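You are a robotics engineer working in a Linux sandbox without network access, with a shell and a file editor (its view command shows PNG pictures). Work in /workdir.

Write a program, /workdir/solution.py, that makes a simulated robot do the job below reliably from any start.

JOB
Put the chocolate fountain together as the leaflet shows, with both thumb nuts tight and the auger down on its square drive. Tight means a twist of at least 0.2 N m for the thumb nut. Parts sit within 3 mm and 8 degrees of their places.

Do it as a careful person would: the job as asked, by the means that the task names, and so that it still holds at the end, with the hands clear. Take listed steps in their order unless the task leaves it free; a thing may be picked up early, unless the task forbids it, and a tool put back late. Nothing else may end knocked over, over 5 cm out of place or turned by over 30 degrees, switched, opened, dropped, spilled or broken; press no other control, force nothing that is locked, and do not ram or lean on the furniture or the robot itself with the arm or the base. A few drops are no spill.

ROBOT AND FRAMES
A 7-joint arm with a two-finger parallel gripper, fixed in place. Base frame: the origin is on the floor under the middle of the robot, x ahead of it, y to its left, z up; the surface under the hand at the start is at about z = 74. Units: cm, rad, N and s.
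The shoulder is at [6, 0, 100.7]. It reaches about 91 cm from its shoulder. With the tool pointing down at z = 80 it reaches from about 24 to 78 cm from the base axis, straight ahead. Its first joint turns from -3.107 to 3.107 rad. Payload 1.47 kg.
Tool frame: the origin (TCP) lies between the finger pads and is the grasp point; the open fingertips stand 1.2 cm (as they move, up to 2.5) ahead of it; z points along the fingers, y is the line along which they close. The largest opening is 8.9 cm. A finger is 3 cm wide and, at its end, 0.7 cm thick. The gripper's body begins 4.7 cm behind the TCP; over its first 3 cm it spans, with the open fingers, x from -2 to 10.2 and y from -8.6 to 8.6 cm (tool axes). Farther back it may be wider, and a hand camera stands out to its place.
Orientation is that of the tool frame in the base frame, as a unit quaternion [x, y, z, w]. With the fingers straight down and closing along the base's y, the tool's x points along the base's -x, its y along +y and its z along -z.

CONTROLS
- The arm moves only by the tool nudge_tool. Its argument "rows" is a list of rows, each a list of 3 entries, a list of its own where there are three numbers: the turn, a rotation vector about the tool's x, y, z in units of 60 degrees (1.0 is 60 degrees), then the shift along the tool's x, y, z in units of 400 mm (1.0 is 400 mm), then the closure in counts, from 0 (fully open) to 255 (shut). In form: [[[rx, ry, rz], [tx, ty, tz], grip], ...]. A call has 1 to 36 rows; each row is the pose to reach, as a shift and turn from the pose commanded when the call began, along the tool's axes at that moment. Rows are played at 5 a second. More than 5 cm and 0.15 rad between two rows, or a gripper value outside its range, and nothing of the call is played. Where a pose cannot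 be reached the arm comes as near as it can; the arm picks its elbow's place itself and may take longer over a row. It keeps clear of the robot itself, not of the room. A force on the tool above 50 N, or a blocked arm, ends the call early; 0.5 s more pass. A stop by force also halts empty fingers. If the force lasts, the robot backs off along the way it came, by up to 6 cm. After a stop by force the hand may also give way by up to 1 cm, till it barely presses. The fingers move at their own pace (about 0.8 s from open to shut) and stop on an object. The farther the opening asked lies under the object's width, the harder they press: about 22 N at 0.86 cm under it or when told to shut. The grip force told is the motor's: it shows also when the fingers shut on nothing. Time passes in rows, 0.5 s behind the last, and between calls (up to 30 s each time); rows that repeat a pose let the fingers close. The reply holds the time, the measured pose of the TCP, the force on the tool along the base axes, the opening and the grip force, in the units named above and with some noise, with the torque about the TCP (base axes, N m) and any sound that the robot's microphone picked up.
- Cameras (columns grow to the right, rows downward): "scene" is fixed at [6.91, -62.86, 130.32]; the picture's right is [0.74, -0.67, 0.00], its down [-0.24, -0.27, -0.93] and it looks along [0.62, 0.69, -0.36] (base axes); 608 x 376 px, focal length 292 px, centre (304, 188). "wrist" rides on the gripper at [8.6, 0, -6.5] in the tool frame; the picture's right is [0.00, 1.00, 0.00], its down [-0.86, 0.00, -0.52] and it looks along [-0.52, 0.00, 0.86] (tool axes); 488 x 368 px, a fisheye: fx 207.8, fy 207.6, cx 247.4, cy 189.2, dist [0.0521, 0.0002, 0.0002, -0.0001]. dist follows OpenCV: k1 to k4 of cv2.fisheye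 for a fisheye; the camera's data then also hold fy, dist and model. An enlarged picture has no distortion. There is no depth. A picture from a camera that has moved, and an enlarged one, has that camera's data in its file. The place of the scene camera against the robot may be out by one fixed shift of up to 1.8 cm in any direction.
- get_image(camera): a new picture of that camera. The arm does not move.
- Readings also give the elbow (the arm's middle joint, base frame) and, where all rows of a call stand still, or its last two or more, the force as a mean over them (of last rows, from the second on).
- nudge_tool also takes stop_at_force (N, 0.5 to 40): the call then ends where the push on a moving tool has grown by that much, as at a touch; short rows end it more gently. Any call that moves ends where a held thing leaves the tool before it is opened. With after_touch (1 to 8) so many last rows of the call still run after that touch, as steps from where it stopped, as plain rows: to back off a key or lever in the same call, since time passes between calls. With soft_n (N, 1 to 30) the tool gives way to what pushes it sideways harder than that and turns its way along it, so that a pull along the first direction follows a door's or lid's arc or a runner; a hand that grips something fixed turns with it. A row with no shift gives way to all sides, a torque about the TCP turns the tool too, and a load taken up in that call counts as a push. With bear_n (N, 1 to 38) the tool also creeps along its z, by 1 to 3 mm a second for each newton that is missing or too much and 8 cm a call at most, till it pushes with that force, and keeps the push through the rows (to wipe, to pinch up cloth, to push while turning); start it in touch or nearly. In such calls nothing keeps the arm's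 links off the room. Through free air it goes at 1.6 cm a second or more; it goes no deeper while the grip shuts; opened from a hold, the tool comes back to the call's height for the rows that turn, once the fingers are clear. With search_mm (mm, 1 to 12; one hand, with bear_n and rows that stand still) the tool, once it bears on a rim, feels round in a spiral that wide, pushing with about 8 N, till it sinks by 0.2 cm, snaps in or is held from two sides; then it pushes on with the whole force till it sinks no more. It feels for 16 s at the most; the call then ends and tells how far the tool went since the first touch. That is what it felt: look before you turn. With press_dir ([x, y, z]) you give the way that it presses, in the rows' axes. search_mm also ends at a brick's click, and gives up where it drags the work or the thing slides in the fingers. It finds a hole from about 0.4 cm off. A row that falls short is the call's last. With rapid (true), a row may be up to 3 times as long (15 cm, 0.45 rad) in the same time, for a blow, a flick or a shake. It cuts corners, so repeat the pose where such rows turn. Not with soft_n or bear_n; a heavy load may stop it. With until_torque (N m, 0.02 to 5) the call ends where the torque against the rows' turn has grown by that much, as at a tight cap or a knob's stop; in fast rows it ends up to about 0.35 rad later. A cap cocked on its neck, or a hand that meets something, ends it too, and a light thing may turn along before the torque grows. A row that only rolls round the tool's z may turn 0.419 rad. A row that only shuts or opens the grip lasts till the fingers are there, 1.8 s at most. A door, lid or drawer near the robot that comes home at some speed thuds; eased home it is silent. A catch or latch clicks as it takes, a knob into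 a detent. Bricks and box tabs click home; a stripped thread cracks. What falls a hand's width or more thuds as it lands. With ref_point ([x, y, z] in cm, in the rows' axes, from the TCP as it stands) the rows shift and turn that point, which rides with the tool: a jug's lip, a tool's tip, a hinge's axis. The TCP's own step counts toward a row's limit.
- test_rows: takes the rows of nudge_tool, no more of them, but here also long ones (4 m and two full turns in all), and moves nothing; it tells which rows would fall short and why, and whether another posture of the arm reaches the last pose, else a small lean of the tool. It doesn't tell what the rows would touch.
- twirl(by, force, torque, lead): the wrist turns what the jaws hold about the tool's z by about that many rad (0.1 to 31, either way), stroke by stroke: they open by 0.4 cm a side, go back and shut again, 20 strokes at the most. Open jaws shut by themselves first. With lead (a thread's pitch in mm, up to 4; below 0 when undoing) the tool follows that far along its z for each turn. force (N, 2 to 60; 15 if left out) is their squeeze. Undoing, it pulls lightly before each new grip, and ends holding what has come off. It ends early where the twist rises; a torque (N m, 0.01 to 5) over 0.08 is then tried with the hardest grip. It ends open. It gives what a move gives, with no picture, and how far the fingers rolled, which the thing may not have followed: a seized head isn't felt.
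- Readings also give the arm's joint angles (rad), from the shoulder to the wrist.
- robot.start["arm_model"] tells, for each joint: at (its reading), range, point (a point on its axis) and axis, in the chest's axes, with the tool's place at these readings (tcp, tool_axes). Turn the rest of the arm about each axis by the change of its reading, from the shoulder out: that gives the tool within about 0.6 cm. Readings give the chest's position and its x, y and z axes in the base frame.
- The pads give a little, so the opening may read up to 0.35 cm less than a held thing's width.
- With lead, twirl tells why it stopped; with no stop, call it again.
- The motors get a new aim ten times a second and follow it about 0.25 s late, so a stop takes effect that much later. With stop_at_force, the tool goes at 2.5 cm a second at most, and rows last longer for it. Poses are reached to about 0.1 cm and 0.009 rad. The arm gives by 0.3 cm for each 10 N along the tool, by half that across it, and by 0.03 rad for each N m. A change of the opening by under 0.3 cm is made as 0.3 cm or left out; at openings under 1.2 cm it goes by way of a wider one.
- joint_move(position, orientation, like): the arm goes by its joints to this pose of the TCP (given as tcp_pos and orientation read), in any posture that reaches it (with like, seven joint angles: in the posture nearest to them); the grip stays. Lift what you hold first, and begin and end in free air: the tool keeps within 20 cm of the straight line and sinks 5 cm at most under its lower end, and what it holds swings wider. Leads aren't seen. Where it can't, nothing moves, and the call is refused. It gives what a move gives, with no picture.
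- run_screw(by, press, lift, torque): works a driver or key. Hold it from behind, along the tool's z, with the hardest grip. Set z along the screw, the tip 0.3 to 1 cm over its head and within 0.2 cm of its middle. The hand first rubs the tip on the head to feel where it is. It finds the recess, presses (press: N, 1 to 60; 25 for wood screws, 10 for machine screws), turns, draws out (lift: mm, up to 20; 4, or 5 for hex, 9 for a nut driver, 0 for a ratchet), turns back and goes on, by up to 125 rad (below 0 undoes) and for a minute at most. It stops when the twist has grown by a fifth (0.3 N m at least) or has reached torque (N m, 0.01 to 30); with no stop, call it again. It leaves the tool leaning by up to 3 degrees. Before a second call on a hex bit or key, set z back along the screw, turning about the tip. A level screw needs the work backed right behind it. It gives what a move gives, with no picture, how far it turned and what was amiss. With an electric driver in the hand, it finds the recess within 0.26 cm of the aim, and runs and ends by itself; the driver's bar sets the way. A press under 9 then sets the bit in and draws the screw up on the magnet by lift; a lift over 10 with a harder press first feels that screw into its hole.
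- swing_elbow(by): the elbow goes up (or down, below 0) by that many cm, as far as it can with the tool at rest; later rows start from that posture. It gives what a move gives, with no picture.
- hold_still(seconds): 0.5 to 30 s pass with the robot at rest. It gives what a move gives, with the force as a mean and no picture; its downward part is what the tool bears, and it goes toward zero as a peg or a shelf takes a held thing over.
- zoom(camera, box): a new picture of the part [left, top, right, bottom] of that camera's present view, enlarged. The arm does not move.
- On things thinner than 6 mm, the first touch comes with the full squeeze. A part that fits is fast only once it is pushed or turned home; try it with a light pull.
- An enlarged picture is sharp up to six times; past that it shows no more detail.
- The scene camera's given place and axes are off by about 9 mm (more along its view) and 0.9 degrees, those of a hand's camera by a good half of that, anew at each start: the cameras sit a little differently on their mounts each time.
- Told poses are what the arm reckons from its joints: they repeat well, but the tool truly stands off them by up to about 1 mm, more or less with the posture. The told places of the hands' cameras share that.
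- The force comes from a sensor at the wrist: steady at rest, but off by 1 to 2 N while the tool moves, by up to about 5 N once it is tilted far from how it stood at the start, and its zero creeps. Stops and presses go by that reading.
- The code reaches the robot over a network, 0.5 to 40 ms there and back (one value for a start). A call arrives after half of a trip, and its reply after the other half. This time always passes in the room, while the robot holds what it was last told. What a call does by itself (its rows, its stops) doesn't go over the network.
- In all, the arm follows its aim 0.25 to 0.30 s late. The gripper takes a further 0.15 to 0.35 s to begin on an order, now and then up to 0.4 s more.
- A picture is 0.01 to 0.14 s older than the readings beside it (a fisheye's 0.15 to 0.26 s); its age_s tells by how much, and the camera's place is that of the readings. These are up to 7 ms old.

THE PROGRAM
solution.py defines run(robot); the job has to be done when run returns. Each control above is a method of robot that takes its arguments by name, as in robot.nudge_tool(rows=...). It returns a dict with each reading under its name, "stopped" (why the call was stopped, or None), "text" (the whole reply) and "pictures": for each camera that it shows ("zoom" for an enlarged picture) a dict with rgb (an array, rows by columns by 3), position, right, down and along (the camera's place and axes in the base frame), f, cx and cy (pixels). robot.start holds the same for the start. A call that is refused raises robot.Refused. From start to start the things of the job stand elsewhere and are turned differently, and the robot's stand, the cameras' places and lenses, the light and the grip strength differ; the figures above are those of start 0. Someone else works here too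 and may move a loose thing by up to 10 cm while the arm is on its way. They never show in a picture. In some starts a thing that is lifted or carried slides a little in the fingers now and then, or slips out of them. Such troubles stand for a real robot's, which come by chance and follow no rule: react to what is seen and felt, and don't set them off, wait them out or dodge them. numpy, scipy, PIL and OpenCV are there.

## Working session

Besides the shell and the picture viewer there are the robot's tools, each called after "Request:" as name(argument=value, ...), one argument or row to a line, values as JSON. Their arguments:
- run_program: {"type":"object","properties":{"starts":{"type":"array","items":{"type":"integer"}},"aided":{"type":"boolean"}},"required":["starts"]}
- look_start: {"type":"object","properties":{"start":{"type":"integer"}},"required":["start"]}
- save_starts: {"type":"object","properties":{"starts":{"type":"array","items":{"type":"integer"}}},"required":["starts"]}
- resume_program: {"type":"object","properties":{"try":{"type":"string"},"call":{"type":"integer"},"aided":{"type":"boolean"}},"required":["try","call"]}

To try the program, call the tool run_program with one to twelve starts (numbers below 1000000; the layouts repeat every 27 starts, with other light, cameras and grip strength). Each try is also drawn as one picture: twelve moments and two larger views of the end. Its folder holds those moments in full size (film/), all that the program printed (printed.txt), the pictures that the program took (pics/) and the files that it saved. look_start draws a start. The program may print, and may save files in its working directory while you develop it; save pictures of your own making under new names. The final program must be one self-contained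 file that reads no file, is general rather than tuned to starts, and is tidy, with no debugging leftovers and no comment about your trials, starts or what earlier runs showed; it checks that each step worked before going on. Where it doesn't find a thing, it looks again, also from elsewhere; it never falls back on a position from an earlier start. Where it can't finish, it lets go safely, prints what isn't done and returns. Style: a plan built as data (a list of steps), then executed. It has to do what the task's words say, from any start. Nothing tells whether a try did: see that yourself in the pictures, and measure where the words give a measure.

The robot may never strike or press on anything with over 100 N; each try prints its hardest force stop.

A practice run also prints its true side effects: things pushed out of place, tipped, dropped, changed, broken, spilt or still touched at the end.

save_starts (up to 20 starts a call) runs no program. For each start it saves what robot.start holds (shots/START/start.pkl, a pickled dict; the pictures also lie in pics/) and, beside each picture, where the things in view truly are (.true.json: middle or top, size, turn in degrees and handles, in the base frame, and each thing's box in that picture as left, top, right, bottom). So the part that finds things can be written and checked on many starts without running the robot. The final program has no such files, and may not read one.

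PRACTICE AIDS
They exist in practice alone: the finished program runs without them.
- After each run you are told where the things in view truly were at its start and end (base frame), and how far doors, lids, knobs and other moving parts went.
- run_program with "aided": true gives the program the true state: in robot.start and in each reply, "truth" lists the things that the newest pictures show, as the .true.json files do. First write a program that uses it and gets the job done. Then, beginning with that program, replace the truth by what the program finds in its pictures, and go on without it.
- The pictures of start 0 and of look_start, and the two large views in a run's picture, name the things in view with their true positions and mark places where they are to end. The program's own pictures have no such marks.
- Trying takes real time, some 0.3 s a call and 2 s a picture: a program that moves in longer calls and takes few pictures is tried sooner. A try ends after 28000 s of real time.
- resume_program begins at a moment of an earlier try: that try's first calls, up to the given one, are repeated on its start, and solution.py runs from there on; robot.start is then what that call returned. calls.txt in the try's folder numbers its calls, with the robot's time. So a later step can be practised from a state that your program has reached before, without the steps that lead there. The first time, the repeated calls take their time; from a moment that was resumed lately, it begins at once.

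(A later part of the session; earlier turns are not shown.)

```bash
cd /workdir && cat src/d_arm.py src/e_plan.py
```

```text
# ---------------------------------------------------------------- the arm

def tool_axes(stance):
    angles = np.stack([stance[..., 3], -stance[..., 4]], -1)
    return Rotation.from_euler("ZY", angles).as_matrix() * [-1, 1, -1]


def shifted(stance, shift):
    return stance + np.append(shift, [0, 0])


def to_polar(stance):
    """[radius, bearing, z, swing, pitch] about the shoulder; the last joint ends at swing 0."""
    x, y, _ = stance[:3] - SHOULDER
    bearing = np.arctan2(y, x)
    return np.array([np.hypot(x, y), bearing, stance[2], (stance[3] - bearing) % (2 * np.pi), stance[4]])


def from_polar(polar):
    radius, bearing, z, swing, pitch = np.transpose(polar)
    return np.stack([SHOULDER[0] + radius * np.cos(bearing), radius * np.sin(bearing), z,
                     bearing + swing, pitch], -1)


def route(stances, step=3.0, turn=0.12):
    """Closely spaced stances from the first (left out) through the others, on arcs round the shoulder."""
    path = []
    for start, end in zip(stances, stances[1:]):
        a, b = to_polar(start), to_polar(end)
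        d = b - a
        length = norm([d[0], d[1] * max(a[0], b[0]), d[2]])
        count = int(max(length / step, np.hypot(d[1] + d[3], d[4]) / turn)) + 1
        path.append(from_polar(a + np.outer(np.arange(1, count + 1) / count, d)))
    return np.vstack(path)


def stretch(stance):
    """The distance from the shoulder to the wrist joint."""
    x, y, z = (SHOULDER - stance[:3]) @ tool_axes(stance)
    return np.hypot(np.hypot(x, y) - 7.6, z + 24.7)


def at_height(stance, z):
    """The stance taken to this height, and as far in or out as the arm's reach demands."""
    polar = to_polar(stance)
    polar[0], polar[2] = max(polar[0], 30), z
    while stretch(from_polar(polar)) > 62 and polar[0] > 30:
        polar[0] -= 0.5
    return from_polar(polar)


class Kinematics:
    """The arm's joints, for many postures at once."""

    def __init__(self, start):
        model = start["arm_model"]
        chest, origin = np.array(start["chest axes"], float), np.array(start["chest position"], float)
        self.rest = np.array(model["at"])
        self.low, self.high = np.array(model["range"]).T
        self.points = np.array(model["point"]) @ chest + origin
        self.axes = np.array(model["axis"]) @ chest
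        self.tcp = np.array(model["tcp"]) @ chest + origin
        self.tool = (np.array(model["tool_axes"]) @ chest).T

    def forward(self, joints):
        """The TCP, the tool's axes, and a point and the axis of each joint."""
        turn, shift = np.tile(np.eye(3), (len(joints), 1, 1)), np.zeros(3)
        points, axes = [], []
        for point, axis, angle in zip(self.points, self.axes, (joints - self.rest).T):
            points.append(turn @ point + shift)
            axes.append(turn @ axis)
            turn = turn @ rotation(np.outer(angle, axis))
            shift = points[-1] - turn @ point
        return turn @ self.tcp + shift, turn @ self.tool, np.stack(points, 1), np.stack(axes, 1)

    def solve(self, stances):
        """Elbow-up postures for the stances, and whether each one gets there."""
        polar = np.array([to_polar(s) for s in stances])
        joints = np.tile([0, 0, 0, 1.7, 0, 1.3, 0], (len(stances), 1))
        joints[:, 0], joints[:, 6] = polar[:, 1], np.clip(np.pi - polar[:, 3], -2.9, 2.9)
        wanted = tool_axes(stances)
        for i in range(32):
            tcp, tool, points, axes = self.forward(joints)
            error = np.hstack([(stances[:, :3] - tcp) / 30,
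                               Rotation.from_matrix(wanted @ tool.swapaxes(1, 2)).as_rotvec()])
            columns = np.concatenate([np.cross(axes, tcp[:, None] - points) / 30, axes], 2)
            inverse = columns @ np.linalg.inv(columns.swapaxes(1, 2) @ columns + 2e-3 * np.eye(6))
            ease = np.zeros_like(joints)
            if i < 24:
                ease = np.clip(joints, self.low + 0.4, self.high - 0.4) - joints
                ease[:, 2] -= 0.2 * joints[:, 2] * np.abs(np.sin(joints[:, 1]))
            change = ease + np.einsum("nij,nj->ni", inverse, error - np.einsum("nij,ni->nj", columns, ease))
            change *= 0.4 / np.abs(change).max(1, keepdims=True).clip(0.4)
            joints = np.clip(joints + change, self.low + 0.1, self.high - 0.1)
        return joints, norm(error) < 0.003


class Arm:
    """Moves the hand and keeps track of the pose that was last commanded."""

    def __init__(self, robot):
        self.robot = robot
        self.kinematics = Kinematics(robot.start)
        self.reply = robot.start
        self.closure = 0
        self.adopt()

    @property
    def tcp(self):
        return np.array(self.reply["tcp_pos"], float)

    @property
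    def axes(self):
        return Rotation.from_quat(self.reply["orientation"]).as_matrix()

    @property
    def opening(self):
        return self.reply["grip_width"]

    def adopt(self):
        """Takes the measured pose for the commanded one."""
        self.aim_axes = self.axes
        heading = np.arctan2(-self.aim_axes[0, 1], self.aim_axes[1, 1])
        pitch = np.arctan2(self.aim_axes[:, 2] @ level(heading), -self.aim_axes[2, 2])
        self.stance = np.append(self.tcp, [heading, pitch])

    def aim(self, stance):
        self.stance, self.aim_axes = stance, tool_axes(stance)

    def rows(self, path):
        turns = Rotation.from_matrix(self.aim_axes.T @ tool_axes(path)).as_rotvec() / (60 * DEG)
        shifts = (path[:, :3] - self.stance[:3]) @ self.aim_axes / 40
        return [[turn.tolist(), shift.tolist(), self.closure] for turn, shift in zip(turns, shifts)]

    def play(self, path, **options):
        """Follows the path; False if it was stopped on the way."""
        for part in np.array_split(path, (len(path) + 23) // 24):
            self.reply = self.robot.nudge_tool(rows=self.rows(part), **options)
            if self.reply["stopped"] or norm(self.tcp - part[-1, :3]) > 0.5:
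                if "stop_at_force" not in options or options["stop_at_force"] > 5 or not self.reply["stopped"]: print("   STOP", self.reply["stopped"], (self.tcp - part[-1, :3]).round(2), self.reply["wrist_force"])  #D
                self.adopt()
                return False
            self.aim(part[-1])
        return True

    def move(self, *stances, step=3.0, **options):
        """Goes through the stances in free air and comes to rest."""
        path = route([self.stance, *stances], step)
        if not self.play(np.vstack([path, path[[-1, -1]]]), **options):
            raise Setback("the hand was stopped on its way")

    def feel(self, stance, force, step=0.4):
        """Goes slowly to the stance; True if something was touched first."""
        return not self.play(route([self.stance, stance], step, 0.04), stop_at_force=force)

    def swing_to(self, stance):
        """Goes by the joints to a stance in free air, with the elbow up."""
        joints, _ = self.kinematics.solve(stance[None])
        try:
            self.reply = self.robot.joint_move(
                position=stance[:3].tolist(), like=joints[0].tolist(),
                orientation=Rotation.from_matrix(tool_axes(stance)).as_quat().tolist())
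        except self.robot.Refused:
            print("   REFUSED joint_move", to_polar(stance).round(2))  #D
            self.move(stance)
            return
        if self.reply["stopped"] or norm(self.tcp - stance[:3]) > 0.5:
            self.adopt()
            raise Setback("the arm was stopped on its way")
        self.aim(stance)

    def grip(self, opening):
        self.closure = int(np.clip(round(255 * (1 - opening / FULL_OPENING)), 0, 255))
        self.play(np.tile(self.stance, (6, 1)))

    def bear_down(self, force, **options):
        """Presses straight down where the hand stands."""
        self.reply = self.robot.nudge_tool(rows=self.rows(np.tile(self.stance, (4, 1))), bear_n=force,
                                           press_dir=(-self.aim_axes[2]).tolist(), **options)
        print("   BEAR", self.reply["stopped"], (self.tcp - self.stance[:3]).round(2), self.reply["wrist_force"], extra(self.reply))  #D
        self.adopt()


# ---------------------------------------------------------------- choosing grasps and ways

HOVER = 7.0          # the hand looks at a part from this far above its grasp
FINGER_ROOM = 1.6    # the jaws open this much wider than the part
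ARM_FOOT = (SHOULDER[0], SHOULDER[1], 0.0, 8.0, SHOULDER[2] + 5)


def hand_balls(opening):
    """Balls [x, y, z, radius] in the tool frame that fill the fingers, hand, camera and wrist."""
    half, tip = opening / 2, fingertip(opening)
    side = [(x, half + 0.4 + 0.05 * k, tip - 0.4 - 0.9 * k, 0.42 + 0.05 * k)
            for x in (-1.1, 0, 1.1) for k in range(5)]
    side += [(0, half + 1.6, tip - 5.6, 1.5), (0, half + 2.6, tip - 7.5, 1.7), (0, 2.8, -6.9, 2.3),
             (0, 2.5, -10, 3), (0, 1.5, -13.5, 3.7), (-4, 1, -11.4, 2.6)]
    middle = [(0, 0, -6.9, 2.3), (9.3, 0, -8.5, 2.4), (7, 0, -11, 2), (5, 0, -13.5, 2),
              (0, 0, -18, 4.5), (0, 0, -23, 5), (0, 0, -27, 5)]
    return np.vstack([side, np.multiply(side, [1, -1, 1, 1]), middle])


def grasp_stance(kind, foot, heading, pitch):
    """The stance that takes an upright part with the pads' lowest corner at its grip height."""
    stance = np.append(foot + kind.grip_height * UP - (1.5 - 1.34 * pitch) * level(heading), [heading, pitch])
    return shifted(stance, -tool_axes(stance) @ [1.5, 0, fingertip(kind.width)])


def gaps(centres, radii, obstacles):
    """The least distance of the balls from each upright tube [x, y, inner, outer, top]."""
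    away = norm(centres[..., None, :2] - obstacles[:, :2])
    beside = np.maximum(away - obstacles[:, 3], np.where(obstacles[:, 2] > 0, obstacles[:, 2] - away, -9))
    above = centres[..., None, 2] - obstacles[:, 4]
    distance = np.hypot(beside.clip(0), above.clip(0)) - radii[:, None]
    return distance.reshape(-1, len(obstacles)).min(0)


def path_costs(kinematics, paths, opening, obstacles):
    """What speaks against each path: nearness to things and to the ends of the arm's travel."""
    balls = hand_balls(opening)
    joints, reached = kinematics.solve(np.vstack(paths))
    tcp, tool, points, axes = kinematics.forward(joints)
    hand = tcp[:, None] + balls[:, :3] @ tool.swapaxes(1, 2)
    forearm = points[:, 5, None] - axes[:, 4, None] * np.arange(0, 35, 5)[:, None]
    spare = np.minimum(joints - kinematics.low, kinematics.high - joints).min(1)
    costs = []
    for path, rows in zip(paths, np.split(np.arange(len(joints)), np.cumsum([len(p) for p in paths]))):
        room = np.minimum(gaps(hand[rows], balls[:, 3], obstacles),
                          gaps(forearm[rows], np.full(7, 7.5), obstacles) / 2)
        far = max(map(stretch, path))
        if room.min() < 0.1 or far > 64 or not reached[rows].all():
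            costs.append(np.inf)
        else:
            swing = min(abs(wrap(to_polar(stance)[3])) for stance in path)
            costs.append(np.sum(4 / (room + 0.5) ** 2) + max(0, far - 62)
                         + 4 * max(0, 0.5 - spare[rows].min()) + 5 * max(0, 0.7 - swing))
    return np.array(costs)


def way_down(stance, height):
    """The stances from this height down to a grasp: over it, hovering, and at it."""
    over = at_height(stance, height)
    return [over, at_height(stance, min(height, stance[2] + 2 * HOVER)) if stretch(stance) > 50
            else shifted(stance, 2 * HOVER * UP), shifted(stance, HOVER * UP), stance]


def plan_transfer(kinematics, part, goal, obstacles, carry):
    """The best pair of stances that takes the part and sets it down at the goal.

    Between them its foot is carried at the height `carry`.
    """
    kind = part.kind
    opening = kind.width + FINGER_ROOM
    obstacles = np.vstack([obstacles, ARM_FOOT])
    bearings = np.arange(kind.grasps) * 2 * np.pi / kind.grasps
    pairs = []
    for rank, pitch in enumerate(kind.pitches):
        picks = [grasp_stance(kind, part.foot, part.yaw + b, pitch * DEG) for b in bearings]
        places = [grasp_stance(kind, goal.foot, goal.yaw + b, pitch * DEG) for b in bearings]
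        height = carry + picks[0][2] - part.foot[2]
        paths = [route(way_down(s, height), 6) for s in picks]
        paths += [route([s, shifted(s, (height - s[2]) * UP), s], 12) for s in places]
        pick_costs, place_costs = path_costs(kinematics, paths, opening, obstacles).reshape(2, -1)
        for i in np.flatnonzero(np.isfinite(pick_costs)):
            for j in np.flatnonzero(np.isfinite(place_costs)):
                if kind.keys and (i - j) * kind.keys % kind.grasps:
                    continue
                swing = abs(to_polar(picks[i])[3] - to_polar(places[j])[3])
                pairs.append((pick_costs[i] + place_costs[j] + 0.3 * swing + 1.5 * rank, picks[i], places[j], height))
    for cost, pick, place, height in sorted(pairs, key=lambda pair: pair[0])[:60]:
        across = route([at_height(pick, height), at_height(place, height)], 6, 0.3)
        if np.isfinite(path_costs(kinematics, [across], opening, obstacles)[0]):
            print("   PLAN", kind.name, round(cost, 1), (to_polar(pick) / [1, DEG, 1, DEG, DEG]).round(), (to_polar(place) / [1, DEG, 1, DEG, DEG]).round())  #D
            return pick, place
    return None
```

```bash
cd /workdir && cat dev/aided.py dev/kinds0.py dev/h.py dev/data.py
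```

```text
import pickle, traceback
SURVEY=[(42,-35,60,15),(60,-30,150,-20),(63,-2,180,-25),(63,22,180,-25),(58,45,220,-15),(40,48,280,-10),(40,12,315,20),(32,-10,315,-15)]
def proj(c,X):
    r=np.hypot(X[0],X[1])+1e-9; th=np.arctan2(r,X[2]); k=th*(1+c['dist'][0]*th*th)/r
    return np.array([c['cx']+c['f']*k*X[0],c['cy']+c['f']*k*X[1]])
class Job:
    def __init__(s,robot):
        s.r=robot; s.A=A=Arm(robot); s.log=[]; s.things=[]; c=s.cam=robot.start['pictures']['wrist']
        s.mR=A.axes.T@np.stack([c['right'],c['down'],c['along']],1); s.mp=(np.array(c['position'])-A.tcp)@A.axes
    def rec(s,tag,r,key):
        pic=dict(r['pictures'][key]); pic['png']=cv2.imencode('.png',pic.pop('rgb'))[1]
        s.log.append(dict(tag=tag,pic=pic,tcp=r.get('tcp_pos',s.A.reply['tcp_pos']),quat=r.get('orientation',s.A.reply['orientation']),w=s.A.opening,truth=r.get('truth'))); return r.get('truth')
    def look(s,tag): return s.rec(tag,s.r.get_image(camera='wrist'),'wrist')
    def zoom(s,tag,P,rad):
        X=((P-s.A.tcp)@s.A.axes-s.mp)@s.mR; c=proj(s.cam,X); h=max(40,s.cam['f']*np.arctan(rad/norm(X)))
        try: return s.rec(tag,s.r.zoom(camera='wrist',box=[int(max(0,c[0]-h)),int(max(0,c[1]-h)),int(min(488,c[0]+h)),int(min(368,c[1]+h))]),'zoom')
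        except s.r.Refused as e: print('zoom refused',e)
    def update(s,truth,add=False):
        for t in truth or []:
            if t['name'] not in KINDS: continue
            k=KINDS[t['name']]; f=np.array(t['centre'][:2]+[t['foot_top_z'][0]])
            c=sorted([x for x in s.things if x.kind is k],key=lambda x:norm(x.foot-f))
            if add:
                if not c or norm(c[0].foot-f)>1: s.things.append(Thing(k,f,t['yaw']*DEG))
            else:
                x=c[0]
                if norm(x.foot-f)>0.35: print('   MOVED',k.name,x.foot,'->',f,'tilt',t['tilt'],'t',s.A.reply['clock'])
                x.foot,x.yaw,x.tilt=f,t['yaw']*DEG,t['tilt']
    def survey(s):
        A=s.A
        A.move(at_height(A.stance,max(TRAVEL_HEIGHT,A.stance[2])))
        for i,(r,az,sw,p) in enumerate(SURVEY):
            st=from_polar([r,az*DEG,TRAVEL_HEIGHT-2,sw*DEG,p*DEG])
            if i==0: A.swing_to(st)
            A.move(st); s.update(s.look('survey'),True)
            b=[t for t in s.things if t.kind.name=='fountain base']
            if b: s.zoom('survey base',b[0].foot+8*UP,8)
        s.base=b[0]; print(len(s.things),'things')
        x=max(t.foot[0]+max(u[3] for u in t.tubes()) for t in s.things)+2
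        s.wall=[(x+3+h*.3,y,0,3,TABLE+h+7) for y in s.base.foot[1]+np.arange(-24,30,4) for h in (0,7,14,20)]
    def inhand(s,tag,p,truth):
        A=s.A; p.foot=A.tcp+A.axes@s.rel; s.update(truth); new=(p.foot-A.tcp)@A.axes
        if norm(new-s.rel)>.15 or p.tilt>1: print('   inhand',tag,new-s.rel,'tilt',p.tilt,'w',A.opening)
        s.rel=new
    def step(s,name,z,off,depth):
        A=s.A; p=[t for t in s.things if t.kind.name==name and not t.fitted][0]; k=p.kind
        if getattr(p,'tilt',0)>10: raise RuntimeError('tipped')
        gap={'thumb nut':2,'column bracket':2,'white auger':3,'steel column':3}.get(name,7)
        goal=lambda:Thing(k,s.base.foot+z*UP+off*level(s.base.yaw),s.base.yaw)
        for i in range(3):
            ob=np.array([u for t in s.things if t is not p for u in t.tubes()]); carry=max(ob[:,4].max()+3,TABLE+z+depth+gap)
            pick,place=plan_transfer(A.kinematics,p,goal(),np.vstack([ob,s.wall]),carry)
            way=way_down(pick,TRAVEL_HEIGHT); was=p.foot.copy()
            A.move(at_height(A.stance,max(A.stance[2],TRAVEL_HEIGHT))); A.swing_to(way[0]); A.closure=int(255*(1-(k.width+FINGER_ROOM)/8.9))
            A.move(*way[1:3],stop_at_force=10)
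            s.update(s.look('hover '+name)); top=max(u[4] for u in p.tubes())-p.foot[2]; rad=7 if 'brack' in name else max(u[3] for u in p.tubes())
            s.zoom('hover '+name,was+UP*max(top/2,top-2),rad+1.5)
            if top>10: s.zoom('hoverfoot '+name,was+UP*2.5,5)
            if norm(p.foot-was)<.3: break
        pick=shifted(pick,p.foot-was)
        if A.feel(pick,4): print('   touched on the way down',A.tcp-pick[:3])
        q=A.kinematics.solve(pick[None])[0]; d=A.kinematics.forward(np.array([A.reply['joint angles']]))[2][0]-A.kinematics.forward(q)[2][0]
        if norm(d[3])>3: print('   elbow off',d[3],d[5])
        s.update(s.zoom('open '+name,p.foot+UP*max(top/2,top-2),min(rad,3)+1.5))
        A.grip(0); s.rel=(p.foot-A.tcp)@A.axes; w=A.opening
        height=carry+pick[2]-p.foot[2]; way=way_down(pick,height)
        A.move(shifted(pick,3*UP),step=.75); A.move(way[2]); s.inhand('lift',p,s.look('lift '+name)); A.move(way[1],way[0])
        look=shifted(place,(depth+gap)*UP)
        A.move(at_height(place,height),look,step=2.5)
        s.inhand('carried',p,s.look('over '+name))
        if A.opening<k.width-.8: s.update(s.r.get_image(camera='scene')['truth']); A.grip(6); raise Setback('lost')
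        g=goal(); 
        if 'tier' in name or 'spacer' in name or 'crown' in name:
            col=[t for t in s.things if t.kind.name=='steel column'][0]; g.foot[:2]=col.foot[:2]
        s.zoom('held '+name,p.foot+UP*1.2,(7 if 'brack' in name else min(rad,3))+1.5); s.zoom('target '+name,g.foot+UP*(depth-.7),7.5 if 'brack' in name else 3)
        if top>10: s.zoom('heldall '+name,p.foot+UP*top*.62,10)
        if k.keys:
            A.move(A.stance+[0,0,0,wrap(g.yaw-p.yaw,2*np.pi/k.keys),0]); p.foot=A.tcp+A.axes@s.rel
        seat=shifted(A.stance,g.foot-p.foot)
        A.feel(shifted(seat,(depth+.7)*UP),4); A.feel(shifted(seat,(depth-1)*UP),3,.2) or A.feel(shifted(seat,-.4*UP),4,.4 if depth>3 else .2)
        left=A.tcp[2]-seat[2]
        if left>.35:
            print('   blocked',left); A.bear_down(5,search_mm=4); A.feel(shifted(A.stance,(seat[2]-.4-A.stance[2])*UP),4); left=A.tcp[2]-seat[2]
        print('  ',name,'w',w,'left',round(left,2))
        if left>.35: s.look('stuck'); s.zoom('stuck',g.foot+UP*(left+1),5); raise RuntimeError('stuck')
        p.foot=g.foot; p.fitted=True
        if name=='thumb nut':
            if A.stance[4]>.05:
                A.grip(3.8); A.move(shifted(A.stance,4*UP)); v=grasp_stance(k,g.foot,A.stance[3],0); A.move(shifted(v,4*UP)); s.update(s.zoom('loose nut',g.foot+UP,3)); A.feel(v,4)
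            for i in range(5):
                A.reply=s.r.twirl(by=31,force=15,torque=0.3,lead=1.0); A.adopt()
                if A.reply['stopped']: break
            print('   twirl',i,A.reply['stopped'][:30],A.tcp-seat[:3]); p.foot=g.foot-.6*UP
        A.grip(k.width+1.3); back=-level(A.stance[3])*np.sin(A.stance[4])*3
        A.move(shifted(A.stance,back+7*UP),step=1.5)
        s.update(s.look('done '+name)); s.zoom('done '+name,p.foot+UP*max(top/2,top-2),rad+1.5)
def run(robot):
    j=Job(robot)
    try:
        j.survey()
        for st in SEATS:
            for i in range(3):
                try: j.step(*st); break
                except Setback as e: print('SETBACK',st[0],e,j.A.tcp); j.A.grip(7); j.A.move(at_height(j.A.stance,105)); j.update(j.look('lost '+st[0]))
            else: break
        else: print('ALL DONE')
    except Exception: print(traceback.format_exc()[-400:])
    for i in range(0,len(j.log),50): pickle.dump(j.log[i:i+50],open(f'log{i//50}.pkl','wb'))
@dataclass(eq=False)
class Kind:
    name: str
    bulk: list
    width: float = 0
    grip_height: float = 0
    pitches: tuple = ()
    keys: int = 0
    grasps: int = 36
@dataclass(eq=False)
class Thing:
    kind: Kind
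    foot: np.ndarray
    yaw: float = 0.0
    fitted: bool = False
    def tubes(self):
        if self.kind.name=='column bracket':
            return [(*(self.foot+d*level(self.yaw))[:2],0,r,self.foot[2]+h) for d,r,h in ((0,2.47,3.6),(4,1,.5),(-4,1,.5),(6,1.05,.5),(-6,1.05,.5))]
        return [(*self.foot[:2], a, b, self.foot[2]+h) for a,b,h in self.kind.bulk]
RP=(45,30,15,0)
KINDS={k.name:k for k in [Kind('fountain base',[(0,8.5,7.4),(8.5,9.1,8.0),(9.1,9.8,8.7),(9.8,11.3,9.9)]),
 Kind('column bracket',[],4.7,1.4,(0,15,30),2,10),Kind('thumb nut',[(0,1.3,2)],2.5,.7,(0,12,24)),Kind('white auger',[(0,1.35,17),(0,.65,19.8)],1.3,17.6,(25,35,12,45,0),4),
 Kind('steel column',[(0,2.36,3.6),(0,1.9,17)],3.8,13,(30,40,15,0)),Kind('large tier',[(0,7.2,1.0),(0,2.36,2.8)],4.65,1.75,RP),Kind('medium tier',[(0,5.8,1.0),(0,2.36,2.8)],4.65,1.75,RP),Kind('small tier',[(0,4.4,1.0),(0,2.36,2.8)],4.65,1.75,RP),
 Kind('black spacer',[(0,2.36,1.8)],4.65,.35,RP),Kind('steel crown',[(0,2.9,3)],5.7,1.7,RP),Kind('silver trophy',[(0,2.6,8.8)]),Kind('auger holder',[(0,4.2,3)])]}
SEATS=[('column bracket',7.4,0,1.8),('thumb nut',8.5,6,.7),('thumb nut',8.5,-6,.7),('white auger',7.4,0,1.3),('steel column',9.0,0,18.2),('large tier',12.6,0,14.6),('black spacer',15.4,0,11.8),('medium tier',17.2,0,10),('black spacer',20.0,0,7.2),('small tier',21.8,0,5.4),('steel crown',24.7,0,2.5)]
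def extra(r): return [l for l in r['text'].split('\n') if l.split(':')[0] not in ('clock','tcp_pos','orientation','wrist_force','wrist_torque','grip_width','gripper_force','joint angles','elbow','chest position','chest axes','mean force',"joints allow a turn about the tool's z of")]
np.set_printoptions(precision=2, suppress=True, linewidth=200)
import os; os.environ['OMP_NUM_THREADS']=os.environ['OPENBLAS_NUM_THREADS']='1'
from data import *
import time,sys
for f in sorted(glob.glob('/workdir/src/*.py')): exec(compile(open(f).read(),f,'exec'))
np.set_printoptions(precision=3, suppress=True, linewidth=220)
NAMES={'fountain base':BASE,'column bracket':BRACKET,'thumb nut':NUT,'white auger':AUGER,'steel column':COLUMN,'large tier':LARGE_TIER,'medium tier':MEDIUM_TIER,'small tier':SMALL_TIER,'black spacer':SPACER,'steel crown':CROWN,'silver trophy':TROPHY,'auger holder':HOLDER,'fountain leaflet':LEAFLET}
def view(e,mount=np.zeros(6)): return View(e['pic'],np.array(e['tcp']),Rotation.from_quat(e['quat']).as_matrix(),e['w']).correct(mount)
def tthing(t):
    k=NAMES[t['name']]; yaw=t['yaw']*DEG; f=np.array(t['centre'][:2]+[t['foot_top_z'][0]])
    if k is LEAFLET: yaw+=np.pi/2; f=f-9.65*level(yaw)
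    x=Thing(k,f,rotation(yaw*UP)); x.ttilt=t['tilt']; return x
def truths(E):
    T=[]
    for e in E:
        for t in e['truth']:
            if t['name'] in NAMES:
                x=tthing(t)
                if not any(y.kind is x.kind and norm(y.foot-x.foot)<1 for y in T): T.append(x)
    return T
def overlay(v,things,others=(),scale=1,gamma=1):
    im=cv2.resize((255*(v.picture['rgb']/255.)**gamma).astype(np.uint8),None,fx=scale,fy=scale,interpolation=cv2.INTER_CUBIC)
    for t in things:
        for p in (v.project(v.trace(t,others)[0])+.5)*scale-.5: cv2.circle(im,(int(round(p[0])),int(round(p[1]))),1,(255,0,0),-1)
    return im
from multiprocessing import Pool
def pmap(f,xs):
    with Pool(2) as p: return p.map(f,xs,1)
import pickle,glob,cv2,numpy as np
def logs(run):
    L=[e for f in sorted(glob.glob(f'/workdir/runs/{run}/log*.pkl')) for e in pickle.load(open(f,'rb'))]
    for e in L: e['pic']['rgb']=cv2.imdecode(e['pic']['png'],1)
    return L
RUNS=['010_start1','010_start2']+[f'011_start{i}' for i in range(3,15)]
def tile(ims, cols, size=None, out='/workdir/pics/a.png', tags=None):
    if size: ims=[cv2.resize(i,None,fx=size/max(i.shape[:2]),fy=size/max(i.shape[:2]),interpolation=cv2.INTER_AREA) for i in ims]
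    h=max(i.shape[0] for i in ims); w=max(i.shape[1] for i in ims)
    M=np.zeros((h*((len(ims)+cols-1)//cols), w*cols, 3), np.uint8)
    for k,i in enumerate(ims):
        M[k//cols*h:k//cols*h+i.shape[0], k%cols*w:k%cols*w+i.shape[1]]=i
        if tags: cv2.putText(M,str(tags[k]),(k%cols*w+2,k//cols*h+12),0,.42,(255,0,255),1)
    cv2.imwrite(out, M[...,::-1])
```

```bash
cd /workdir && cat dev/t10.py; echo ------; cat dev/t14.py; echo ------; cat dev/t15.py; echo -----; cat dev/tp.py; echo ----; cat dev/kd.py; ls runs/011_start5 runs/011_start5/pics | head -40
```

```text
from h import *
def one(r):
    L=logs(r); E=[e for e in L if e['tag']=='survey']; V=[view(e) for e in E]; Z=[view(e) for e in L if e['tag']=='survey base']; T=truths(E); tb=[t for t in T if t.kind is BASE][0]
    t0=time.time(); M=EdgeMap(V,(10,-60),(100,70),0.7); c=M.candidates(standing(BASE,.7)[:1],2); b=c[0]; s=f'{r}'
    m=np.zeros(6); fit({b:on_table(b,2)},V,np.geomspace(3,.4,24),mount=m); m0=m.copy()
    for z in Z: z.correct(m)
    spin(b,Z)
    P=[t for t in T if t.kind in (LARGE_TIER,MEDIUM_TIER,SMALL_TIER,SPACER,NUT,CROWN)]+[b]
    fit({t:on_table(t) for t in P},V+Z,np.geomspace(.6,.2,10),[b],mount=m); s+=f' {m} d {(m-m0)[:3]} {b.foot-tb.foot} {time.time()-t0:.1f}'
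    D=[]
    for v in Z:
        x=replace(b); fit({x:np.eye(6)[:3]*.3},[v],(.4,.3,.2,.1,.1,.1)); D.append(x.foot-b.foot)
    D2=[]
    for v in V:
        x=replace(b); fit({x:np.eye(6)[:3]*.3},[v],(.4,.3,.2,.1,.1,.1)); D2.append(x.foot-b.foot)
    s+=f' sd {np.std(D,0)} fish-zoom {np.median(np.array(D2)-D,0)}'
    print(s,flush=True); return m
ms=pmap(one,RUNS); pickle.dump(dict(zip(RUNS,ms)),open('mounts.pkl','wb'))
------
from dimf import *
def one(r):
    L=logs(r); E=[e for e in L if e['tag']=='survey']; V=[view(e,MS[r]) for e in E]; T=truths(E); tb=[t for t in T if t.kind is BASE][0]; t0=time.time()
    M=EdgeMap(V,(10,-60),(105,75),0.6); s=r[4:]+' '
    for k in (LEAFLET,LARGE_TIER,MEDIUM_TIER,SMALL_TIER,BRACKET,HOLDER,COLUMN,TROPHY,CROWN,SPACER,NUT):
        c=M.candidates(standing(k,M.cell),20); tt=[t for t in T if t.kind is k]
        good=[x.score for x in c if min(norm(x.foot-t.foot) for t in tt)<(2 if k is LEAFLET else .6)]
        bad=[x for x in c if min(norm(x.foot-t.foot) for t in tt)>2]; free=[x.score for x in bad if all(norm(x.foot-t.foot)>t.kind.radius for t in T if t.kind is not LEAFLET)]
        s+=f'{k.name[:3]} {100*min(good[:len(tt)]) if len(good)>=len(tt) else 0:2.0f}/{100*bad[0].score:2.0f}/{100*max(free+[0]):2.0f} '
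        if k is LEAFLET: M=EdgeMap(V,(12,-60),(95,68),0.2,[tb,c[0]])
    print(s,f'{time.time()-t0:.0f}',flush=True)
pmap(one,RUNS)
------
from dimf import *
def one(r):
    L=logs(r); out=[]; i=0
    while i<len(L):
        e=L[i]; what,_,name=e['tag'].partition(' '); E=[e]; i+=1
        if what not in('hover','open','over','done'): continue
        follow={'hover':('hover','hoverfoot'),'over':('held','target'),'done':('done',),'open':()}[what]
        while i<len(L) and L[i]['tag'].split()[0] in follow and 'model' not in L[i]['pic']: E.append(L[i]); i+=1
        k=NAMES[name]; T=truths(E); V=[view(x,MS[r]) for x in E]; P=sorted([t for t in T if t.kind is k],key=lambda t:norm(t.foot-e['tcp'])); t0=time.time()
        if not P or what=='over' and len(E)<3: continue
        p=P[0]; f=p.foot.copy(); y=p.yaw; rs=np.random.RandomState(i)
        if what!='over':
            p.foot=p.foot+rs.randn(3)*[.15,.15,0]; m=settle_resting(p,V,T); err=p.foot-f
            g=replace(p,foot=f+level(rs.rand()*7)*(k.radius*.5+2)); m2=settle_resting(g,V,[t for t in T if t is not p])
        else:
            p.foot=p.foot+rs.rand()*UP*(1.5 if k.height>9 else .5); m=settle_held(p,V,T); T2=[t for t in T if t.kind is BASE]
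            if not T2: continue
            b=T2[0]; fb=b.foot.copy(); F=[t for t in T if t is not p and t is not b and t.foot[2]>80]
            m2=settle_resting(b,V,T); d=b.foot-fb
            if k not in (BRACKET,NUT,AUGER):
                g=[t for t in T if t.kind is (AUGER if k is COLUMN else COLUMN)][0]; top=g.at(17)
                m2=settle(g,V,np.diag([.1,.1,.1,.01,.01,.05*(k is COLUMN)]),lattice(np.eye(6)[:2],*[np.arange(-.5,.51,.1)]*2),.1,T); d=g.at(17)-top
            elif k is NUT:
                off=6*np.sign((f-fb)@b.axes[:,0]); d=b.at(9,off)-tthing([t for t in e['truth'] if t['name']=='fountain base'][0]).at(9,off)
            err=p.foot-f-d
        h=np.cross(V[0].tool[:,1],UP); out.append((what,k.name,r[4:],err@h,err@V[0].tool[:,1],err[2],wrap(p.yaw-y)/DEG,p.tilt/DEG,m,m2,time.time()-t0))
    return out
O=sum(pmap(one,RUNS),[]); pickle.dump(O,open('/tmp/O.pkl','wb'))
np.set_printoptions(precision=2)
for w in ('hover','open','over','done'):
    for k in dict.fromkeys(o[1] for o in O):
        S=[o for o in O if o[:2]==(w,k)]; A=np.array([o[3:] for o in S])
        print(f'{w:5} {k:11} mean',A[:,:3].mean(0),'sd',A[:,:3].std(0),'max',abs(A[:,:5]).max(0),f'm {A[:,5].min():.2f} {np.median(A[:,5]):.2f} m2 {A[:,6].min():.2f} {A[:,6].max():.2f} t {A[:,7].mean():.1f}',S[norm(A[:,:2]).argmax()][2][5:])
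-----
import pickle,json,time,sys
exec(open('/workdir/src/a_head.py').read()+open('/workdir/dev/kinds0.py').read()+open('/workdir/src/d_arm.py').read()+open('/workdir/src/e_plan.py').read())
for s in map(int,sys.argv[1:]):
    T={}
    for c in ('scene','wrist'):
        for t in json.load(open(f'/workdir/shots/{s}/pics/000_{c}.true.json'))['things']: T[t['name']+str(t['centre'])]=t
    things=[Thing(KINDS[t['name']],np.array(t['centre'][:2]+[t['foot_top_z'][0]]),t['yaw']*DEG) for t in T.values()]
    K=Kinematics(pickle.load(open(f'/workdir/shots/{s}/start.pkl','rb')))
    base=things[0]; print('start',s); t0=time.time()
    for name,z,off,dep in SEATS:
        c=[t for t in things if t.kind.name==name and not t.fitted]
        if not c: continue
        p=c[0]; goal=Thing(p.kind,base.foot+z*UP+off*level(base.yaw),base.yaw)
        ob=np.array([u for t in things if t is not p for u in t.tubes()])
        r=plan_transfer(K,p,goal,ob,ob[:,4].max()+(3 if name in('steel column','white auger') else 5))
        if r is None: print('   FAIL',name,p.foot,base.foot)
        p.foot,p.yaw,p.fitted=goal.foot,goal.yaw,True
    print(time.time()-t0)
----
KD={"C":np.array([[1.0, 0.0005, 0.0], [-0.0005, 1.0, 0.0], [0.0, 0.0, 1.0]]),"o":np.array([-0.0, -0.0, 100.7]),"q0":np.array([1.32802, -0.89867, -0.87947, 2.23926, -0.64734, 1.5769, -2.46266]),"lo":np.array([-3.05433, -2.02458, -3.05433, -0.05236, -3.05433, -1.65806, -3.05433]),"hi":np.array([3.05433, 2.05949, 3.05433, 3.15905, 3.05433, 3.10669, 3.05433]),"pt":np.array([[6.0, -0.003, 100.7], [6.0, -0.003, 100.7], [0.478875, -22.250245, 118.94], [4.8994, -21.202455, 121.56], [34.47832, -3.37724, 127.94], [34.47832, -3.37724, 127.94], [40.390705000000004, 1.389805, 118.23]]),"ax":np.array([[0.0, 0.0, 1.0], [-0.9705550996808759, 0.24087921970034065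, 0.0], [-0.1884818889936274, -0.7594145682440694, 0.6227070668139775], [-0.5032113181767096, 0.6191773042417362, 0.6028248793561815], [0.7786862532315345, 0.627388524962762, 0.0055998011825608785], [-0.6273983494002061, 0.7786984468788186, -0.00019999603111715836], [-0.00020024997096374907, -0.0004998999275144977, -0.9999998549999952]]),"tcp":np.array([40.3907, 1.379805, 103.25]),"R0":np.array([[-0.99999985, 0.0007999999999999999, -0.00020025000000000002], [0.0007999999999999999, 0.99999985, -0.0004999000000000001], [0.0002, -0.0005, -1.0]])}
runs/011_start5:
calls.txt
film
film.png
log0.pkl
log1.pkl
log2.pkl
pics
printed.txt
solution.py

runs/011_start5/pics:
000_scene.json
000_scene.png
000_wrist.json
000_wrist.png
005_wrist.json
005_wrist.png
006_zoom.json
006_zoom.png
009_wrist.json
009_wrist.png
010_zoom.json
010_zoom.png
012_wrist.json
012_wrist.png
013_zoom.json
013_zoom.png
016_wrist.json
016_wrist.png
017_zoom.json
017_zoom.png
019_wrist.json
019_wrist.png
020_zoom.json
020_zoom.png
023_wrist.json
023_wrist.png
024_zoom.json
024_zoom.png
```

View /workdir/start0/pics/000_scene.png

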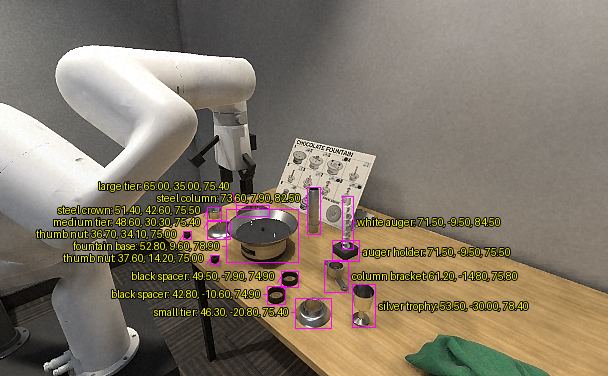

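View /workdir/start0/pics/000_wrist.png

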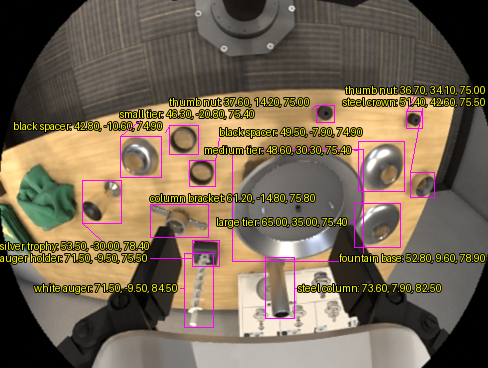

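```bash
cd /workdir && grep -H -E "MOVED|SETBACK|STOP|inhand|blocked|BEAR|Error" runs/01[01]_*/printed.txt | cut -c1-260 | sed 's/runs\///; s/\/printed.txt//' | head -90
```

```text
010_start1:   inhand carried [ 0.24  0.04 -0.01] tilt 3 w 4.48
010_start1:   blocked 8.926277732549622
010_start1:   BEAR stopped in row 4: it sank and bears again, or is held from two sides; the commanded pose is now the measured one [-0.2   0.05 -0.65] [0.1, -0.2, 0.6] ['the tool went since the first touch: [-0.22, 0.12, -0.66]', 'stopped in 
010_start2:   STOP stopped in row 9: the held thing left the tool; the commanded pose is now the measured one [0.   0.01 0.07] [-0.1, -0.2, -0.3]
010_start2:SETBACK thumb nut the hand was stopped on its way
010_start2:   MOVED thumb nut [46.7 36.2 81. ] -> [46.7 36.4 74. ] tilt 0 t 113.5
010_start2:   blocked 0.49179446449022635
010_start2:   BEAR stopped in row 4: it sank and bears again, or is held from two sides; the commanded pose is now the measured one [-0.12  0.01 -0.54] [0.0, 0.1, -0.1] ['the tool went since the first touch: [-0.13, 0.02, -0.57]', 'stopped in 
010_start2:   MOVED steel column [85.14 -8.33 80.93] -> [85.2 -8.3 79. ] tilt 0 t 573.5
010_start2:   inhand lift [ 1.19 -0.02  1.52] tilt 0 w 3.68
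010_start2:   inhand carried [0.2  0.03 0.12] tilt 1 w 4.47
011_start10:   blocked 0.4617944644902394
011_start10:   BEAR stopped in row 4: it sank and bears again, or is held from two sides; the commanded pose is now the measured one [-0.11  0.03 -0.48] [-0.1, 0.2, -0.1] ['the tool went since the first touch: [-0.1, -0.01, -0.49]', 'stopped i
011_start10:   MOVED large tier [55.34 19.94 81.  ] -> [55.3 20.  80.5] tilt 2 t 577.7
011_start10:   inhand lift [ 0.39 -0.05  0.31] tilt 2 w 4.49
011_start10:   inhand carried [ 0.03  0.08 -0.01] tilt 2 w 4.49
011_start10:   STOP stopped in row 10: the held thing left the tool; the commanded pose is now the measured one [ 0.08 -0.08 -0.35] [-0.5, 0.5, -0.8]
011_start10:SETBACK black spacer the hand was stopped on its way [ 60.29 -36.52 110.89]
011_start10:   MOVED black spacer [ 64.3 -38.1  80.9] -> [ 59.1 -41.9  73.3] tilt 90 t 735.7
011_start10:    if getattr(p,'tilt',0)>10: raise RuntimeError('tipped')
011_start10:RuntimeError: tipped
011_start11:   inhand lift [0.05 0.14 0.03] tilt 0 w 4.63
011_start11:   inhand carried [-0.11 -0.22 -0.01] tilt 0 w 4.63
011_start11:   inhand lift [-0.   -0.17 -0.01] tilt 1 w 1.27
011_start11:   inhand carried [-0.22 -0.09  0.15] tilt 0 w 3.67
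011_start11:   blocked 0.5059372770626993
011_start11:   BEAR None [ 0.04  0.04 -0.12] [0.1, -0.7, 3.4] ['the tool went since the first touch: [0.05, 0.05, -0.09]']
011_start11:    if left>.35: s.look('stuck'); s.zoom('stuck',g.foot+UP*(left+1),5); raise RuntimeError('stuck')
011_start11:RuntimeError: stuck
011_start12:   blocked 0.5317944644902326
011_start12:   BEAR stopped in row 4: it sank and bears again, or is held from two sides; the commanded pose is now the measured one [-0.09  0.01 -0.5 ] [0.3, 0.4, -0.1] ['the tool went since the first touch: [-0.07, -0.02, -0.5]', 'stopped in
011_start12:   STOP stopped in row 7: the held thing left the tool; the commanded pose is now the measured one [ 0.43 14.48 -0.03] [0.5, -0.3, 0.4]
011_start12:SETBACK steel crown the hand was stopped on its way [ 37.5   37.81 112.44]
011_start12:   MOVED steel crown [36.9 56.6 80.9] -> [57.8 12.8 72.6] tilt 80 t 837.5
011_start12:    if getattr(p,'tilt',0)>10: raise RuntimeError('tipped')
011_start12:RuntimeError: tipped
011_start13:   blocked 0.5217944644902275
011_start13:   BEAR stopped in row 4: it sank and bears again, or is held from two sides; the commanded pose is now the measured one [-0.09  0.04 -0.5 ] [0.2, -0.1, 0.4] ['the tool went since the first touch: [-0.12, 0.06, -0.53]', 'stopped in
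011_start13:TypeError: cannot unpack non-iterable NoneType object
011_start14:   inhand carried [-0.11 -0.1   0.04] tilt 0 w 2.53
011_start3:   MOVED column bracket [ 70.8 -37.7  74. ] -> [ 64.  -41.3  74. ] tilt 0 t 45.0
011_start3:   MOVED column bracket [ 64.05 -41.26  81.03] -> [ 64.  -41.3  74. ] tilt 0 t 51.0
011_start3:   inhand lift [ 1.8  -0.04  6.8 ] tilt 0 w 0.0
011_start3:   MOVED column bracket [58.93 -5.66 78.12] -> [ 64.  -41.3  74. ] tilt 0 t 58.5
011_start3:   inhand carried [-28.71 -18.53  12.06] tilt 0 w 0.0
011_start3:SETBACK column bracket lost [64.04  0.13 89.21]
011_start3:TypeError: cannot unpack non-iterable NoneType object
011_start4:   blocked 0.42179446449023317
011_start4:   BEAR None [-0.56  0.49 -0.47] [1.0, -6.6, 4.7] ['the tool went since the first touch: [-0.56, 0.48, -0.08]']
011_start4:   MOVED fountain base [52.6 -2.7 74. ] -> [52.5 -2.3 74. ] tilt 0 t 280.4
011_start4:   MOVED column bracket [52.6 -2.7 81.4] -> [52.5 -2.3 81.4] tilt 0 t 280.4
011_start4:   MOVED thumb nut [54.65  2.94 81.9 ] -> [54.1  3.5 81.9] tilt 0 t 280.4
011_start4:   blocked 0.4417944644902292
011_start4:   BEAR stopped in row 4: it sank and bears again, or is held from two sides; the commanded pose is now the measured one [-0.03 -0.03 -0.51] [-0.2, 0.2, 0.6] ['the tool went since the first touch: [-0.04, -0.01, -0.5]', 'stopped in 
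011_start6:   inhand lift [ 0.01  0.16 -0.05] tilt 0 w 4.48
011_start6:   inhand carried [ 0.09 -0.14  0.07] tilt 0 w 4.48
011_start7:   blocked 1.4373294887512742
011_start7:   BEAR stopped in row 4: it sank and bears again, or is held from two sides; the commanded pose is now the measured one [ 0.    0.03 -1.45] [-0.4, -0.6, 1.1] ['the tool went since the first touch: [-0.01, 0.02, 0.03]', 'stopped in 
011_start7:   inhand lift [-0.07 -0.01  0.14] tilt 1 w 4.51
011_start9:   blocked 1.5275547334652373
011_start9:   BEAR stopped in row 4: it sank and bears again, or is held from two sides; the commanded pose is now the measured one [-0.18 -0.06 -1.54] [-0.1, 0.6, 0.5] ['the tool went since the first touch: [-0.19, -0.03, 0.01]', 'stopped in 
011_start9:   MOVED small tier [ 37.4 -27.2  74. ] -> [ 43.9 -33.9  74. ] tilt 0 t 808.4
011_start9:   MOVED small tier [ 43.83 -33.9   81.01] -> [ 43.9 -33.9  74. ] tilt 0 t 814.5
011_start9:   inhand lift [4.9  0.   5.01] tilt 0 w 0.0
011_start9:   MOVED small tier [ 70.88   8.1  101.2 ] -> [ 43.9 -33.9  74. ] tilt 0 t 822.8
011_start9:   inhand carried [ 54.47   3.14 -15.98] tilt 0 w 0.0
011_start9:SETBACK small tier lost [ 61.09   7.45 112.66]
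```

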